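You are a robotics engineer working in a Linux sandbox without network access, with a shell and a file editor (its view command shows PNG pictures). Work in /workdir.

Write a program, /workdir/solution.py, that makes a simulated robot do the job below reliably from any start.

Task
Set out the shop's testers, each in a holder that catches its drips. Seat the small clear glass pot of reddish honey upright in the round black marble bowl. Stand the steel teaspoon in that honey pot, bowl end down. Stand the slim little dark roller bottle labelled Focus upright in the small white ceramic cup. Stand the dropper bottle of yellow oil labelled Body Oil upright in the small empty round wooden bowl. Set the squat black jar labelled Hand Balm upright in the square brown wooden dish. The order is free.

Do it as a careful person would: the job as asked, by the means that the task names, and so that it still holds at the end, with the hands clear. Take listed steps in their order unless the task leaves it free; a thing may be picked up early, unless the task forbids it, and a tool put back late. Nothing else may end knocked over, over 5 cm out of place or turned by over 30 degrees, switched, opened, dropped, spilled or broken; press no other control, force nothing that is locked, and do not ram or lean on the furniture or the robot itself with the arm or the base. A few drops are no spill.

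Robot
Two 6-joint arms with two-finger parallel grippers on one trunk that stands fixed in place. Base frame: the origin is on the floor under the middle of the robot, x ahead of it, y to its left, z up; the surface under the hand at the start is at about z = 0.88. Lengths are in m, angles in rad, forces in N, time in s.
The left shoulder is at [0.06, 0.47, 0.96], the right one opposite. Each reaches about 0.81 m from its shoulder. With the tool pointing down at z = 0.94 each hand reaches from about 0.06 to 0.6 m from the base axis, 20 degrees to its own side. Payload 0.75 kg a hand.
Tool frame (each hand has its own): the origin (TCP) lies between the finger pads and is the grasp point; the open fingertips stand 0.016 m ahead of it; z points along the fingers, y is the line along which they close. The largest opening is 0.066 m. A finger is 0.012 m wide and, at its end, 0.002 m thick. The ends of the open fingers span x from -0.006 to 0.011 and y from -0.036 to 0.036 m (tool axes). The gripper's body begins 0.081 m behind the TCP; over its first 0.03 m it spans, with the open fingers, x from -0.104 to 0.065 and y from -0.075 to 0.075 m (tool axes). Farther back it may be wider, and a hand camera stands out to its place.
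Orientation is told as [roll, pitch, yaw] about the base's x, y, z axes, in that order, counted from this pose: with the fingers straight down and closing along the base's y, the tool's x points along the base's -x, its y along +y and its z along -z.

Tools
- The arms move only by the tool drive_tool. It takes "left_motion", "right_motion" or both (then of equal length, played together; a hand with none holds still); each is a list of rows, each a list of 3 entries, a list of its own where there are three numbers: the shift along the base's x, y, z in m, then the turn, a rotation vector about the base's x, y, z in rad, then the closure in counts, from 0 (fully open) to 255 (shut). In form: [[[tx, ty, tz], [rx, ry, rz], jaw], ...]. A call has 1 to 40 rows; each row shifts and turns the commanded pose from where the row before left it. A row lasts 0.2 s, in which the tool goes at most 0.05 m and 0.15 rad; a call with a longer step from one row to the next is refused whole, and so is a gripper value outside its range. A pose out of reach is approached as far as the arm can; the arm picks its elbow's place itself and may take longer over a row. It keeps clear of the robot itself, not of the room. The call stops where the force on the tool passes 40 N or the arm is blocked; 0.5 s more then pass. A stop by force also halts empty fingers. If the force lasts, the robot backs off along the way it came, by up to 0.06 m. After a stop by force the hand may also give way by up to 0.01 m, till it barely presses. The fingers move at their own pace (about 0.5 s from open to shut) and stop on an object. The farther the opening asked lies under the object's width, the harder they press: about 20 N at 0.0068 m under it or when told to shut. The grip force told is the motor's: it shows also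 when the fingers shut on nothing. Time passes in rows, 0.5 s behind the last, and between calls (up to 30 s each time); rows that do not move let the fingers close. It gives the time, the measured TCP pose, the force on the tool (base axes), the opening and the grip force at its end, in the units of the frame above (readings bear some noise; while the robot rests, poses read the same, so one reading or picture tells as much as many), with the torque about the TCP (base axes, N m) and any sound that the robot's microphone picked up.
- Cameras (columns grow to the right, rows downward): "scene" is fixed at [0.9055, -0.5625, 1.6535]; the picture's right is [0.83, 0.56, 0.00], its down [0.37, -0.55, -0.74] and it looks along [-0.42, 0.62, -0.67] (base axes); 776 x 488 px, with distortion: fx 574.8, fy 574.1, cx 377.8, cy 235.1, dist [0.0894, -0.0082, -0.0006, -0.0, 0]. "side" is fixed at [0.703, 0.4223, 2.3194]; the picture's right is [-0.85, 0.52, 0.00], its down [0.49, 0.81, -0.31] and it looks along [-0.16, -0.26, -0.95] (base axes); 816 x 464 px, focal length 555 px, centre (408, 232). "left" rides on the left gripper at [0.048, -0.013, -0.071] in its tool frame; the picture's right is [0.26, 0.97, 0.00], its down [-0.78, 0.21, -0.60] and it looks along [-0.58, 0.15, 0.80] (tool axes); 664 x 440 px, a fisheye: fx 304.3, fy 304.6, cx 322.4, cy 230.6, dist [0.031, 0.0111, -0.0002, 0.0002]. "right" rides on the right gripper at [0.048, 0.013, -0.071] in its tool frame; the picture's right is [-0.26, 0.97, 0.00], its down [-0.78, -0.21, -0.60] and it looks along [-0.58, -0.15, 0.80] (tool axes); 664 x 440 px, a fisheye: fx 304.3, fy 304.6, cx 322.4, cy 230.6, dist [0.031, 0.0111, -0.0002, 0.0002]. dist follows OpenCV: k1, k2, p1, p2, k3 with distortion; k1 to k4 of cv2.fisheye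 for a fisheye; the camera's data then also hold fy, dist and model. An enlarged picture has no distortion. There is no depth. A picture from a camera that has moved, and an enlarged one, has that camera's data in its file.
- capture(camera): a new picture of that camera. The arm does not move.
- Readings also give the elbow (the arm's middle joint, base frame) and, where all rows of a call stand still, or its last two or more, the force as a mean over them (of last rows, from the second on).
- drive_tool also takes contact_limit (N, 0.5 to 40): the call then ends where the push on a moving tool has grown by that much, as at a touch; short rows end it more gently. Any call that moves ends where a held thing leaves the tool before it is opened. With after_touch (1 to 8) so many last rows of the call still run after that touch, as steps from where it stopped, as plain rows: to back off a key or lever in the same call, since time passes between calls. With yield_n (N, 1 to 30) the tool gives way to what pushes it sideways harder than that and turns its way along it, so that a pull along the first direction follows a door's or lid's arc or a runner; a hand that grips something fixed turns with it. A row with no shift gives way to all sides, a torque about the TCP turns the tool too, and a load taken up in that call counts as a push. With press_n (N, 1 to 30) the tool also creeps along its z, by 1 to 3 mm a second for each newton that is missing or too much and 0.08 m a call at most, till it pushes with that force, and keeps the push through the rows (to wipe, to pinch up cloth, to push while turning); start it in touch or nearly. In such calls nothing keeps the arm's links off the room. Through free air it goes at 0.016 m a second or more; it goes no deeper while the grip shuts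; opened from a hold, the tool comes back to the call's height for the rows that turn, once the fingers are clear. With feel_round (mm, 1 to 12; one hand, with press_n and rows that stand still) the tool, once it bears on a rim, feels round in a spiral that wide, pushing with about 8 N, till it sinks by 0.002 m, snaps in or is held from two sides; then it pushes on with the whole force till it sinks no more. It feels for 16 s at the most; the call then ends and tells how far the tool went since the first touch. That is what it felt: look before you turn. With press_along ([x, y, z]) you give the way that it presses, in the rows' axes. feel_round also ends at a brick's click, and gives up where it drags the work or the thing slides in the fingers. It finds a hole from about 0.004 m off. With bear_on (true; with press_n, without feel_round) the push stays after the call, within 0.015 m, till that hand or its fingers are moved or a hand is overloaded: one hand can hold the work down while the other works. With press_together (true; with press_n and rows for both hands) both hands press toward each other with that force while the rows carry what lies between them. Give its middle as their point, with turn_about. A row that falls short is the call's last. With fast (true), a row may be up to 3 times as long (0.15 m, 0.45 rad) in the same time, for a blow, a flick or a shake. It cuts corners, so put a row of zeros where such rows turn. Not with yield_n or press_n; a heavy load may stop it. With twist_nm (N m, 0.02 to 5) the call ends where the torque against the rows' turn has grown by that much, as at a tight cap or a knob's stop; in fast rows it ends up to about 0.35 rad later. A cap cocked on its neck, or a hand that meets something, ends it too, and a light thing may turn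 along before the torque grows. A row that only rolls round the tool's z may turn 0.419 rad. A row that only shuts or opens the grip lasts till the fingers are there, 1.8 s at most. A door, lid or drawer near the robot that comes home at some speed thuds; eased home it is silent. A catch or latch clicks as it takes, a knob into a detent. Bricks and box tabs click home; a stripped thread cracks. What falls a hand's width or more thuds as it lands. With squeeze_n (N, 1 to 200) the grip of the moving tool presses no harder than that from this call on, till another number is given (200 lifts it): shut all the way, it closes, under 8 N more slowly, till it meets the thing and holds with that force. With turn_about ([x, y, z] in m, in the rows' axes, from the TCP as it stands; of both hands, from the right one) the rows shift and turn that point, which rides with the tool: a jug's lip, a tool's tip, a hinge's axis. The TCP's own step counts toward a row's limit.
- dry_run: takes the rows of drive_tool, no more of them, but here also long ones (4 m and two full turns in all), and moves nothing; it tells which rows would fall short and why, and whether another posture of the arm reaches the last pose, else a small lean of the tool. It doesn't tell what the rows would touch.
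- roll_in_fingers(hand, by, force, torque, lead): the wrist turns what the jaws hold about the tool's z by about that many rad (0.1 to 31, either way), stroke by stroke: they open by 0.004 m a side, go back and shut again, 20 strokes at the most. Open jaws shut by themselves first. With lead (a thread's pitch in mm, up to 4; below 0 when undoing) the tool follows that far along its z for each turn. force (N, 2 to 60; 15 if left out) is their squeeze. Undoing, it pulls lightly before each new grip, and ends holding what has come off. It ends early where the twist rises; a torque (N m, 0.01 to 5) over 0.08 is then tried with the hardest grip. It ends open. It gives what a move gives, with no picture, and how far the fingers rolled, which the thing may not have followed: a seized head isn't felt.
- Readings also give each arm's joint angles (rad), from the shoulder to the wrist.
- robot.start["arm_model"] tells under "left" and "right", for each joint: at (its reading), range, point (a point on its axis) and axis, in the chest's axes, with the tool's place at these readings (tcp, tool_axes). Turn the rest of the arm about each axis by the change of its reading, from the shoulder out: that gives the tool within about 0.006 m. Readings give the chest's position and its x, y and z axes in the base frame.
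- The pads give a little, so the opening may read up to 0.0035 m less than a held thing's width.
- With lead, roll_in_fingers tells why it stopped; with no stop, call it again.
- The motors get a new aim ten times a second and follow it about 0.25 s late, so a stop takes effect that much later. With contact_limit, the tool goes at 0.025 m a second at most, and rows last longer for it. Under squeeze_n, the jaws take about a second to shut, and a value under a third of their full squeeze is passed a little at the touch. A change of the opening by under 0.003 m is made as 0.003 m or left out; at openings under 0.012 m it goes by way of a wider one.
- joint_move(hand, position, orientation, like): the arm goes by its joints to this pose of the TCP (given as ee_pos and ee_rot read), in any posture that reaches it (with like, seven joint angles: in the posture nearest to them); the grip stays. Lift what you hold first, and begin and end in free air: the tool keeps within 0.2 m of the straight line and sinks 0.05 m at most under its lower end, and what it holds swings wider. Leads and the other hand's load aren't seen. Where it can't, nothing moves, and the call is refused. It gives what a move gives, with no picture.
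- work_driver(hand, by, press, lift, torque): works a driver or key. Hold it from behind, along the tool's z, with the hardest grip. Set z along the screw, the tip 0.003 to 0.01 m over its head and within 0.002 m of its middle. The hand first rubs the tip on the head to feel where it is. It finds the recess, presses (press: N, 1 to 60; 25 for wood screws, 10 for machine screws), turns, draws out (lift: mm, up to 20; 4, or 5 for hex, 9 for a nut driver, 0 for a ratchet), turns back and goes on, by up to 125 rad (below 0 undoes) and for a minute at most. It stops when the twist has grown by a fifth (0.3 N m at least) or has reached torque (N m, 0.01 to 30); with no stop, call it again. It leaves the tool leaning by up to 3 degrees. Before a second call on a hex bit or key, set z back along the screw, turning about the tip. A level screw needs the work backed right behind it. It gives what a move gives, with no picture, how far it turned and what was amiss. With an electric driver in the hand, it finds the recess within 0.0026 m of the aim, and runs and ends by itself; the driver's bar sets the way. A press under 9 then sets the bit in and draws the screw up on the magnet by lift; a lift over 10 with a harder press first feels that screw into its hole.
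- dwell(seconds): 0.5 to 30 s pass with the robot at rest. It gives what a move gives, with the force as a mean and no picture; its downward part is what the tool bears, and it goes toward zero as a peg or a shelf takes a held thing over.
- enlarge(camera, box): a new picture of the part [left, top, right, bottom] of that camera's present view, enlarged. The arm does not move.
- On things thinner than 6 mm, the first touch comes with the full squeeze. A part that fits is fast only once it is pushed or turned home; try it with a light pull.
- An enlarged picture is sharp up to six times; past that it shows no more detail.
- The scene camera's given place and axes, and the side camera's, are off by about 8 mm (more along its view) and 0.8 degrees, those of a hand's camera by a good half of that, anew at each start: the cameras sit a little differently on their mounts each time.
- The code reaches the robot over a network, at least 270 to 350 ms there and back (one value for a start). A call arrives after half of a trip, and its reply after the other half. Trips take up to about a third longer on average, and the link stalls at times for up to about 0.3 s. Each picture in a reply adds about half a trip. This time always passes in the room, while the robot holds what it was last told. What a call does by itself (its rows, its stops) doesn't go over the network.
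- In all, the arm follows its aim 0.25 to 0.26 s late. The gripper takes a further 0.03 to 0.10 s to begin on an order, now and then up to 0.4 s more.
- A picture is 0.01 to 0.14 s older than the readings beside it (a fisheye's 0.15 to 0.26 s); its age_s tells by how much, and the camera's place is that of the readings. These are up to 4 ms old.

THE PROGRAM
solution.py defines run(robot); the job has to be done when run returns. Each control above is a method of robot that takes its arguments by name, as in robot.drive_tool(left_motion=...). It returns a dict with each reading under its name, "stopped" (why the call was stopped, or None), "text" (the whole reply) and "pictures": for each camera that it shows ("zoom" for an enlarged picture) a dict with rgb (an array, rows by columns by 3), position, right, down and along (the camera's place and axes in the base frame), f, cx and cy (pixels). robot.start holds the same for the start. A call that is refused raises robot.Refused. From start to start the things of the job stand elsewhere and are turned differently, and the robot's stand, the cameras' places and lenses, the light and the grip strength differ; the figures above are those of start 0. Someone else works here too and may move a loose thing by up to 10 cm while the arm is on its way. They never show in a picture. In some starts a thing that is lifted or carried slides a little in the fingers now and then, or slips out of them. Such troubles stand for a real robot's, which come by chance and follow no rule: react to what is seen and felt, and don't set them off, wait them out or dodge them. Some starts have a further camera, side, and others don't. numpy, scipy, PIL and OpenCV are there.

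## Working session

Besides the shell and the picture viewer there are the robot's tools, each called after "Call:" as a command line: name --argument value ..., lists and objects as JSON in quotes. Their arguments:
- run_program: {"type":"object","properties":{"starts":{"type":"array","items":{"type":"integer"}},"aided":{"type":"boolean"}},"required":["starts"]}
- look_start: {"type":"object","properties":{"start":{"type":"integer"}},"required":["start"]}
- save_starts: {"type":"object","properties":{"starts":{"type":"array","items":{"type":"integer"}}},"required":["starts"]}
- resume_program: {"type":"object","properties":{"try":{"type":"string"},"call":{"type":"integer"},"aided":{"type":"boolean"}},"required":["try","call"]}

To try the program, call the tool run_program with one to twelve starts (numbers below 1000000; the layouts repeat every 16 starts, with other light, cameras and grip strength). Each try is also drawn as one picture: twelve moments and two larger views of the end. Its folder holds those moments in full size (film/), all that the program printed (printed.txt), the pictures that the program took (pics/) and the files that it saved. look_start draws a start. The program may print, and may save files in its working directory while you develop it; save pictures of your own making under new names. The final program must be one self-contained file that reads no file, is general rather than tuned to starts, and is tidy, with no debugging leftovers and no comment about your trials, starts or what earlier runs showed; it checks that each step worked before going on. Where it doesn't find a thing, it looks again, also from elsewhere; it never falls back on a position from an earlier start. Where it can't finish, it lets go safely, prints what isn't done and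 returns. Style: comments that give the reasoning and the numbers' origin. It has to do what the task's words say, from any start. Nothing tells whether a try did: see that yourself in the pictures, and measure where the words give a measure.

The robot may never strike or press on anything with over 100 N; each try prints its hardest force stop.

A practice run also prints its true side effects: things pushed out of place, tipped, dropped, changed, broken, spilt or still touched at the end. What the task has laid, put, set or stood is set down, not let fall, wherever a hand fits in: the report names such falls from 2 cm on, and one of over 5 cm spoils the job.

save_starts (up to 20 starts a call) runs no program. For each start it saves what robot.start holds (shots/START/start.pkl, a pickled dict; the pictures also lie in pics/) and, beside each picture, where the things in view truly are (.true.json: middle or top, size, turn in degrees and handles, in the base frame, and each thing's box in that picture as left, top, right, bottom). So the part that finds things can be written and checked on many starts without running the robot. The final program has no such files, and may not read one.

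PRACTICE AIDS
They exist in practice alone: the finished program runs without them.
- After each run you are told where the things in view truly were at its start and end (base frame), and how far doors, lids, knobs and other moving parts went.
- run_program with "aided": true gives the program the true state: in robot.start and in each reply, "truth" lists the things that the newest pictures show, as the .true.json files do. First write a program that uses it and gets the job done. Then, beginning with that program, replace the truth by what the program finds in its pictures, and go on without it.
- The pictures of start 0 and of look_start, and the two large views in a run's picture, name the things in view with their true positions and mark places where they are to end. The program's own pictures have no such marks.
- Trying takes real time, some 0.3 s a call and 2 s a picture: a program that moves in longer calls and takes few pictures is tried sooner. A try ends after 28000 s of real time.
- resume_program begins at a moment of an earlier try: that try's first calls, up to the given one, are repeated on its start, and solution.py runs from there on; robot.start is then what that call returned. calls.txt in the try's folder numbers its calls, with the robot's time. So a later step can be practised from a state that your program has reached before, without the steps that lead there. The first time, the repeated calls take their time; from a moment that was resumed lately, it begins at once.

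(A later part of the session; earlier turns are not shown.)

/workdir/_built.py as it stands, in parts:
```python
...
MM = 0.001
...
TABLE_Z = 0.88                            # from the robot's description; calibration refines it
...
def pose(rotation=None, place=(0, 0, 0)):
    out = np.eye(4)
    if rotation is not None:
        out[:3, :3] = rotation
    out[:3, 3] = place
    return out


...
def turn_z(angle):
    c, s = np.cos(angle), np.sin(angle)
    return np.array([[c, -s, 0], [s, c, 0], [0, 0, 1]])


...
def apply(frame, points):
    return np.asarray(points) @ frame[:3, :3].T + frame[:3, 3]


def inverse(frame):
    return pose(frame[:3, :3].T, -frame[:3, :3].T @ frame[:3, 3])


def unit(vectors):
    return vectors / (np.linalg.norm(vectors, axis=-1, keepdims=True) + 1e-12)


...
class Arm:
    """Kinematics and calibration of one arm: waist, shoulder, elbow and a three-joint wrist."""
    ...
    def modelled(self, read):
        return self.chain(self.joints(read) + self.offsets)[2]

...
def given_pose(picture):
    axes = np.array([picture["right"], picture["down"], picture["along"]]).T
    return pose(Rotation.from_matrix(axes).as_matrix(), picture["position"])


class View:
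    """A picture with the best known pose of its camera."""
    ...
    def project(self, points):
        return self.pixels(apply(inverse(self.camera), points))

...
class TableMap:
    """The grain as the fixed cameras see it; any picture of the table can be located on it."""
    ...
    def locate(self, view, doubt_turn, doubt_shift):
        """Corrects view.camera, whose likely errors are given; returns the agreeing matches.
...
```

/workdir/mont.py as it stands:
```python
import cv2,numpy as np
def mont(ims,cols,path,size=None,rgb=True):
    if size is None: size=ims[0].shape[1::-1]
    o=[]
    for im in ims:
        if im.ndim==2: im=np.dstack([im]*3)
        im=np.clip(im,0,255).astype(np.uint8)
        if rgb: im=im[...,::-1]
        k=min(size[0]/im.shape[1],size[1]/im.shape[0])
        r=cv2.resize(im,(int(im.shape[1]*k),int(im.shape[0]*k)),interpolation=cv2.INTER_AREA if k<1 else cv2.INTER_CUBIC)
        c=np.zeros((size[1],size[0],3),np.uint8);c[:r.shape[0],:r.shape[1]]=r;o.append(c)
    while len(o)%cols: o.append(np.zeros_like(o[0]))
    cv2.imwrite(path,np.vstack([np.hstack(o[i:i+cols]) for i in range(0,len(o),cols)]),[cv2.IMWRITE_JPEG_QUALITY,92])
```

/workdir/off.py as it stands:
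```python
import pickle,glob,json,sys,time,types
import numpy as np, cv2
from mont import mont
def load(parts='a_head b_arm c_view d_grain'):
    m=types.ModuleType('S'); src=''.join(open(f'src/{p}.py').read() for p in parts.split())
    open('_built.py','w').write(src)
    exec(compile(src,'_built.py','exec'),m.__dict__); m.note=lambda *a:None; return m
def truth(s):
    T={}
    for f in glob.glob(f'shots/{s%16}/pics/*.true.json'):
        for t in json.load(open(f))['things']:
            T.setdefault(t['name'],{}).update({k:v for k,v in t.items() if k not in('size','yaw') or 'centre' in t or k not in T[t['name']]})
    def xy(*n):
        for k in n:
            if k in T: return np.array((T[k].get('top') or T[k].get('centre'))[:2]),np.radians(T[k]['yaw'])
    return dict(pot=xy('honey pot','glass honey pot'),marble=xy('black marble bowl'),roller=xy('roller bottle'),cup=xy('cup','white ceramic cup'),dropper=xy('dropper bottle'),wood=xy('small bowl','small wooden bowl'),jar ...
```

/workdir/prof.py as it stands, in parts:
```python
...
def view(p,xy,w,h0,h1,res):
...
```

View /workdir/v/a.jpg

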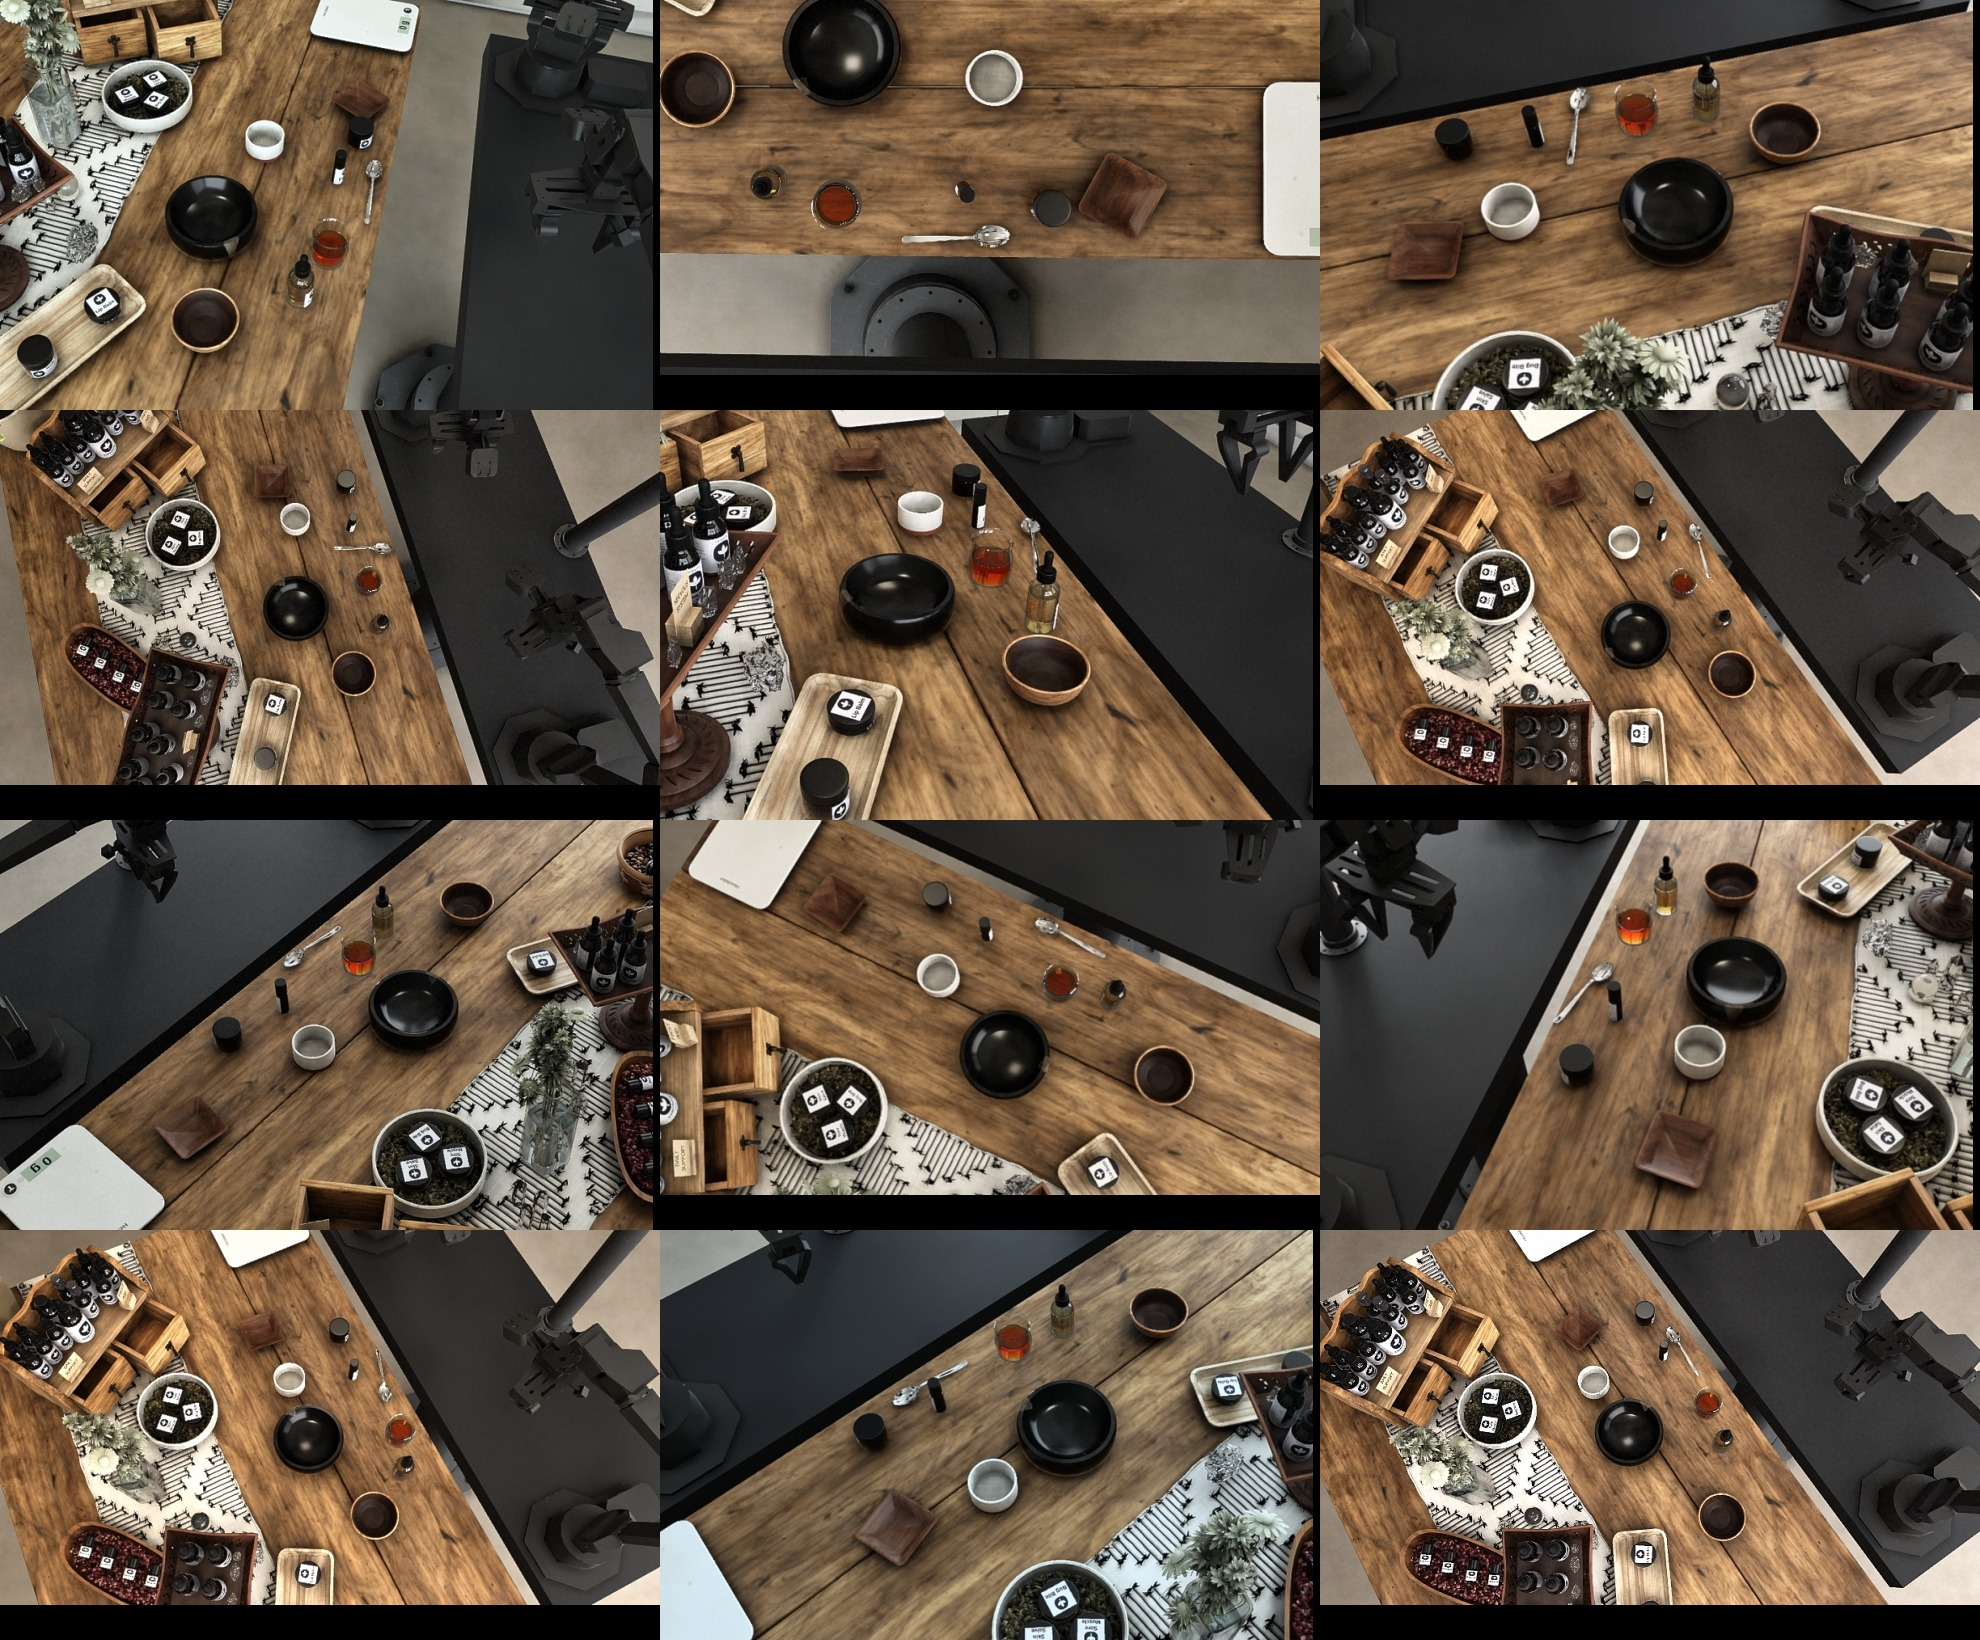

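```bash
cd /workdir && cat > src/e_shapes.py <<'E'
# ---------------------------------------------------------------------------------------------
# The things' shapes (mm, from the foot's middle; measured in enlarged pictures)
# ---------------------------------------------------------------------------------------------

def rings(*profile):
    """Points on level circles, each given as (radius, height)."""
    angles = np.arange(32) * np.pi / 16
    return np.vstack([np.c_[radius * np.cos(angles), radius * np.sin(angles), np.full(32, height)]
                      for radius, height in profile]) * MM


def squares(*profile):
    """Corners of level squares, each given as (half side, height)."""
    return np.vstack([np.array([[1, 1, 0], [-1, 1, 0], [-1, -1, 0], [1, -1, 0]]) * half
                      + [0, 0, height] for half, height in profile]) * MM


def strip(*profile):
    """Both edges of a flat piece that runs along x, given as (x, half width, height)."""
    return np.array([[x, side * half, height] for x, half, height in profile
                     for side in (1, -1)]) * MM


class Shape:
    """Convex parts with their colours, from the lowest up, and rims that show from above."""

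    def __init__(self, title, parts, rims=(), symmetry=0, floor=0):
        self.title = title
        self.parts = parts
        self.rims = list(rims)
        self.symmetry = symmetry              # the turn after which it looks the same; 0 if round
        self.floor = floor * MM               # height of a vessel's inner floor
        self.points = np.vstack([points for _, points in parts])
        self.radius = np.linalg.norm(self.points[:, :2], axis=1).max()
        self.height = self.points[:, 2].max()


SHAPES = {
    "marble": Shape("black marble bowl", [("black", rings((50, 0), (68, 12), (73, 28), (71, 45)))],
                    [rings((65, 45))], floor=19),
    "cup": Shape("white cup", [("white", rings((30, 4), (35, 10), (35, 40)))],
                 [rings((31, 40))], floor=5),
    "wooden": Shape("wooden bowl", [(None, rings((25, 0), (42, 16), (50, 41))),
                                    ("brown", rings((45, 41)))], floor=7),
    "dish": Shape("wooden dish", [("brown", squares((28, 0), (40.5, 20)))], [squares((40.5, 20))],
                  symmetry=np.pi / 2, floor=6),
    "pot": Shape("honey pot", [("honey", rings((22, 5), (27, 20), (27, 37)))],
                 [rings((29, 67))], floor=5),
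    "jar": Shape("Hand Balm jar", [("label", rings((23, 0), (23, 29))),
                                   ("black", rings((24, 29), (24, 41)))]),
    "dropper": Shape("Body Oil bottle", [(None, rings((20.5, 0), (20.5, 58), (12, 73))),
                                         ("black", rings((12.5, 76), (12.5, 89))),
                                         ("black", rings((5.5, 89), (5.5, 115), (3, 118)))]),
    "roller": Shape("Focus roller", [("label", rings((10, 0), (10, 46))),
                                     ("black", rings((9.5, 46), (9.5, 73)))]),
    "spoon": Shape("teaspoon", [("steel", strip((-70, 3, 2), (-65, 5, 2), (-20, 3.5, 7))),
                                ("steel", strip((-20, 3.5, 7), (25, 2.5, 12))),
                                ("steel", strip((25, 3, 8), (32, 11, 8), (44, 14.5, 8), (56, 12.5, 9),
                                                (66, 7, 10), (70, 2, 10)))], symmetry=2 * np.pi),
}


def inside(polygon, pixels):
    """How many pixels each place lies inside a convex polygon that runs clockwise on screen."""
    along = unit(np.roll(polygon, -1, 0) - polygon)
    offset = pixels[:, None] - polygon
    return (along[:, 0] * offset[..., 1] - along[:, 1] * offset[..., 0]).min(1)


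def silhouette(points, frame, view):
    """The points of a convex part that form its outline, and their pixel places."""
    pixels = view.project(apply(frame, points))
    corners = cv2.convexHull(pixels.astype(np.float32), returnPoints=False)[:, 0]
    return points[corners], pixels[corners]


def resampled(loop, step):
    """Evenly spaced points and tangents along a closed line."""
    legs = np.roll(loop, -1, 0) - loop
    ends = np.cumsum(np.linalg.norm(legs, axis=1))
    places = np.arange(step / 2, ends[-1], step)
    leg = np.searchsorted(ends, places)
    tangents = unit(legs[leg])
    return loop[leg] + legs[leg] - tangents * (ends[leg] - places)[:, None], tangents


def outline(shape, frame, view):
    """Points and tangents, in the thing's own axes, of the lines that it shows in a view."""
    step = np.clip(shape.radius / 6, 3 * MM, 6 * MM)
    loops = [silhouette(points, frame, view) for _, points in shape.parts]
    lines = [resampled(rim, step) for rim in shape.rims]
    for index, (loop, _) in enumerate(loops):
        points, tangents = resampled(loop, step)
        pixels = view.project(apply(frame, points))
        free = np.ones(len(points), bool)
        for other, (_, polygon) in enumerate(loops):
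            if other > index or other < index and shape.parts[other][0] == shape.parts[index][0]:
                free &= inside(polygon, pixels) < 0
        lines.append((points[free], tangents[free]))
    return [np.vstack(column) for column in zip(*lines)]


E
cat >> off.py <<'E'
def calibrated(S,s):
    """views of run 004 with calibrated cameras"""
    import os
    start,calls,notes=pickle.load(open(f'runs/004_start{s}/log.pkl','rb'))
    arms={k:S.Arm(k,start) for k in S.SIDES}
    sc,cal=pickle.load(open(f'runs/004_start{s}/cal.pkl','rb'))
    for a,c in zip(arms.values(),cal): a.offsets,a.mount,a.trim=c
    f=f'runs/004_start{s}/cams.pkl'
    N=[n for n in notes if n[1] in('tile','wide','shot')]
    if not os.path.exists(f):
        M=S.TableMap([S.View(n[3],sc) for n in notes if n[1]=='tile' and n[2]=='scene']);C=[]
        for n in N:
            if n[2]=='scene': v=S.View(n[3],sc)
            elif n[2]=='side':
                v=S.View(n[3],S.given_pose(n[3])); M.locate(v,0.8*S.DEG,8*S.MM)
            else:
                a=arms[n[2]]; v=S.View(n[3],a.trim@a.modelled(S.given_pose(n[3])@S.inverse(a.given_mount))@a.mount); M.locate(v,0.2*S.DEG,1.5*S.MM)
            C.append(v.camera)
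        pickle.dump(C,open(f,'wb'))
    out=[]
    for n,c in zip(N,pickle.load(open(f,'rb'))):
        v=S.View(n[3],c); v.tag=n[1]; v.name=n[2]; v.arm=arms.get(n[2]); out.append(v)
    return out,arms
def crop(S,v,shape,frame,size=300,draw=True,pad=1.25):
    u=v.project(S.apply(frame,shape.points)); c=(u.max(0)+u.min(0))/2; r=(u.max(0)-u.min(0)).max()/2*pad+3
    k=size/2/r
    M=np.array([[k,0,size/2-k*c[0]],[0,k,size/2-k*c[1]]])
    im=cv2.warpAffine((255*(v.rgb/255.)**.75).astype(np.uint8),M,(size,size),flags=cv2.INTER_CUBIC)
    if draw:
        p,t=S.outline(shape,frame,v)
        for q in v.project(S.apply(frame,p)): cv2.circle(im,tuple(np.round((k*(q-c)+size/2)*4).astype(int)),4,(0,255,0),-1,cv2.LINE_AA,2)
    return im
E
sed -i "s/def load(parts='a_head b_arm c_view d_grain')/def load(parts='a_head b_arm c_view d_grain e_shapes')/; s/wood=xy/wooden=xy/" off.py
python t2.py 1 3 4 6 10 13 | grep res
cat > t6.py <<'E'
from off import *
S=load(); globals().update({k:v for k,v in S.__dict__.items() if k[0]!='_'})
s=int(sys.argv[1]); V,arms=calibrated(S,s); T=truth(s); ims=[]
for name in sys.argv[2:]:
    sh=SHAPES[name]; fr=pose(turn_z(T[name][1]),[*T[name][0],TABLE_Z]); c=[]
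    for v in V:
        if v.tag=='wide': continue
        u=v.project(apply(fr,sh.points))
        if u.min()>0 and (u.max(0)<[v.width,v.height]).all(): c.append((-np.ptp(u,axis=0).max()*(1 if v.arm else 3),len(c),v))
    c=[v for _,_,v in sorted(c)[:6]]
    ims+=[crop(S,v,sh,fr) for v in c]+[np.zeros((300,300,3))]*(6-len(c))
mont(ims,6,'v/a.jpg')
E
python t6.py 4 marble cup wooden dish pot
```

```text
   res [0.48 0.37 0.49 0.42 0.6  0.51 0.41 0.43 0.5  0.43]
   res [0.41 0.52 0.7  0.78 0.4  0.52 0.52 0.36 0.64 0.42]
   res [0.46 0.48 0.54 0.58 0.61 0.58 0.42 0.52 0.77 0.5 ]
   res [0.45 0.52 0.52 0.69 0.51 0.45 0.41 0.45 0.34 0.33]
   res [0.59 0.58 0.57 0.64 0.48 0.61 0.6  0.55 0.87 0.57]
   res [0.41 0.39 0.46 0.64 0.5  0.47 0.46 0.52 0.55 0.47]
```

View /workdir/v/a.jpg

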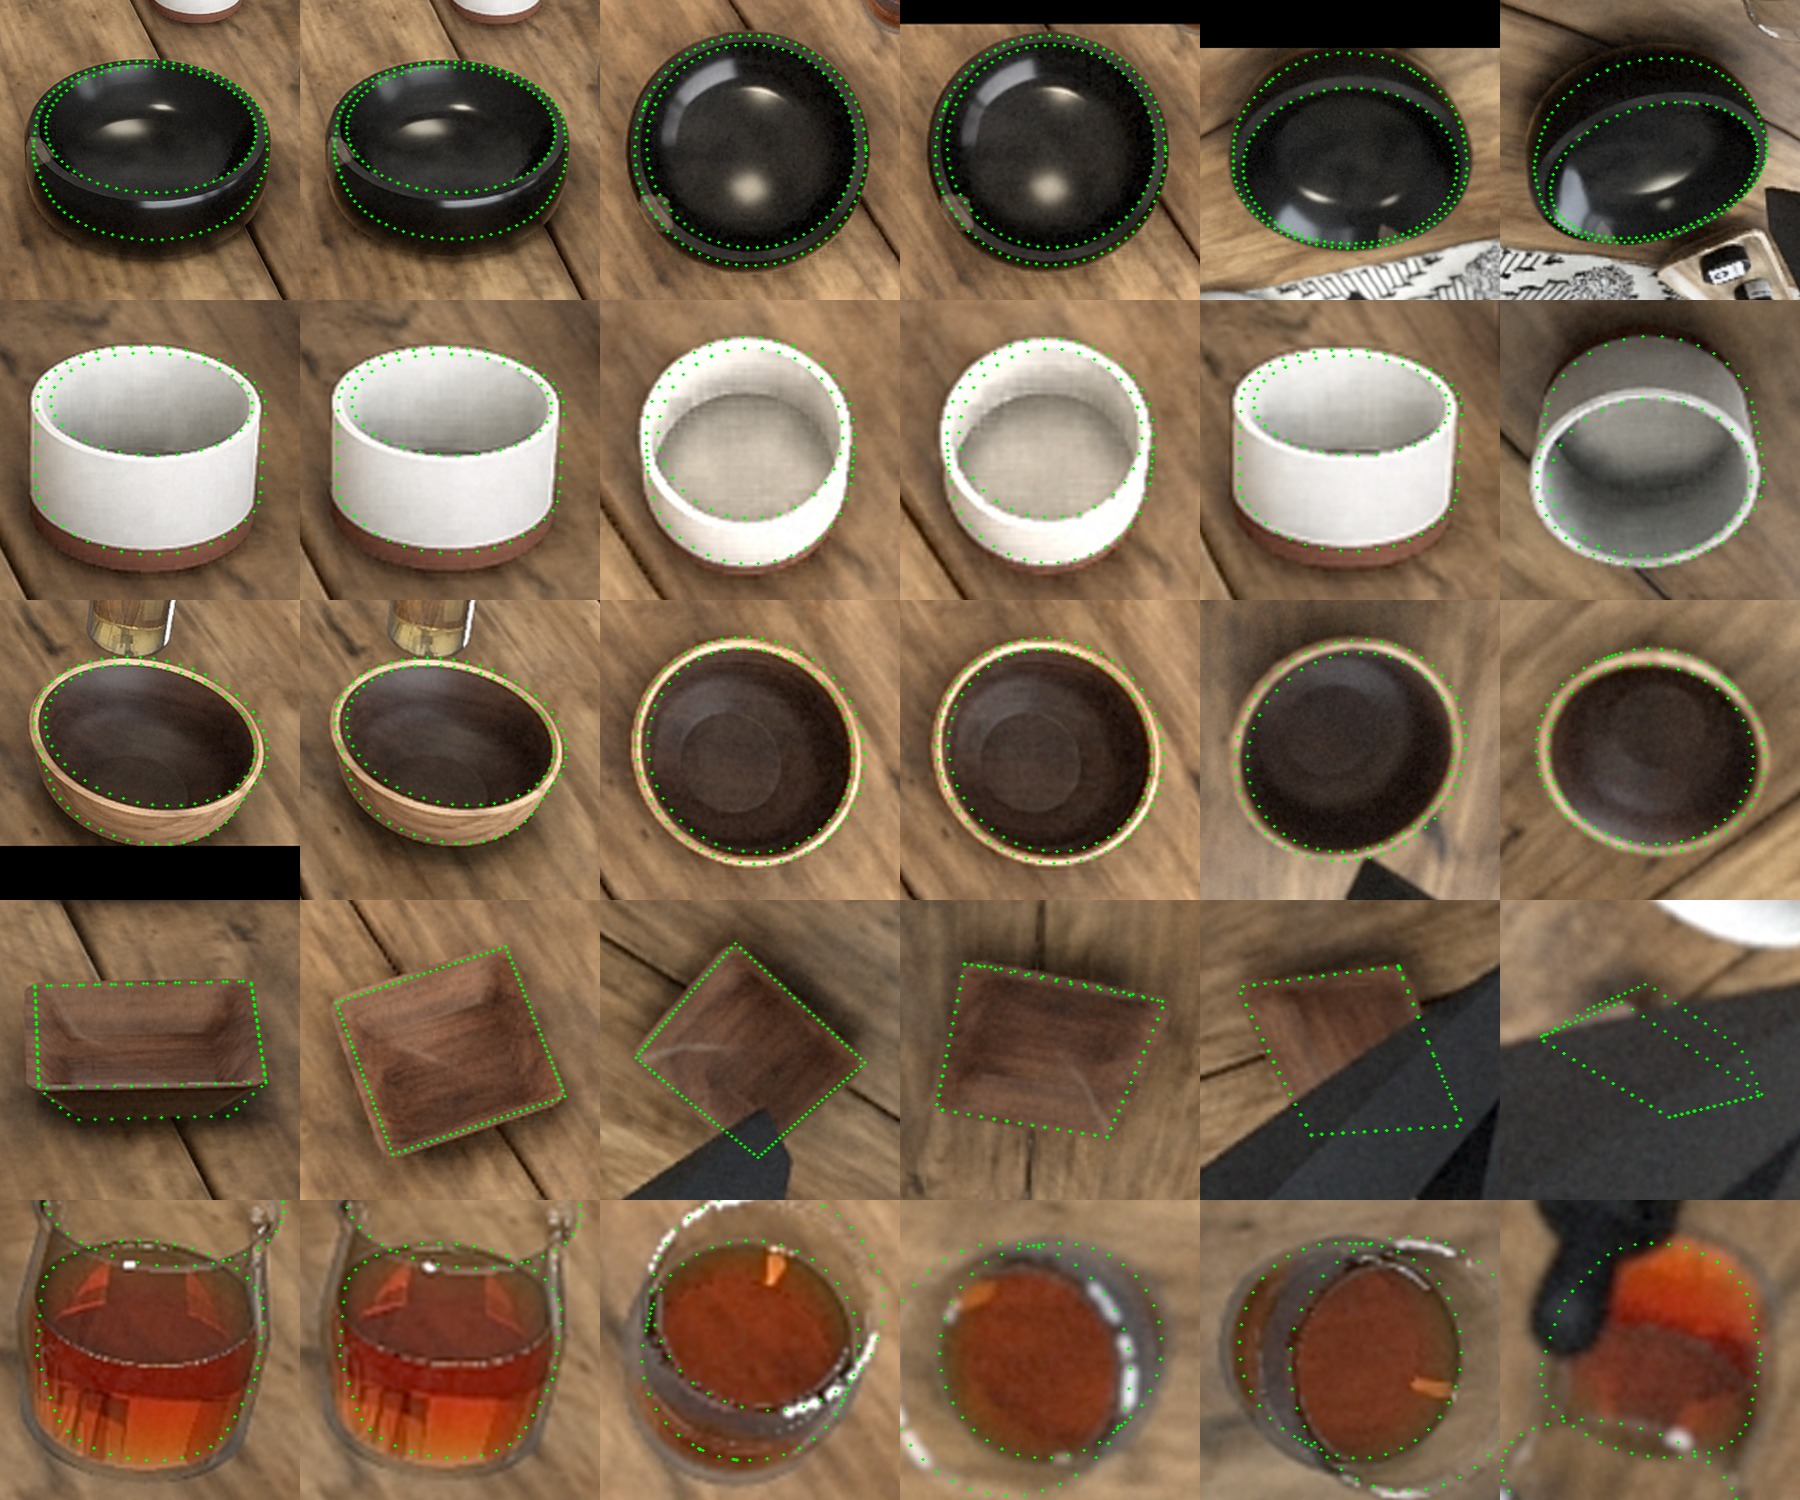

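```bash
cd /workdir && sed -i 's/u=v.project(S.apply(frame,shape.points)); c=/u=v.project(S.apply(frame,np.vstack([shape.points]+shape.rims))); c=/' off.py && python t6.py 10 pot jar dropper roller spoon
```

```text
(no output)
```

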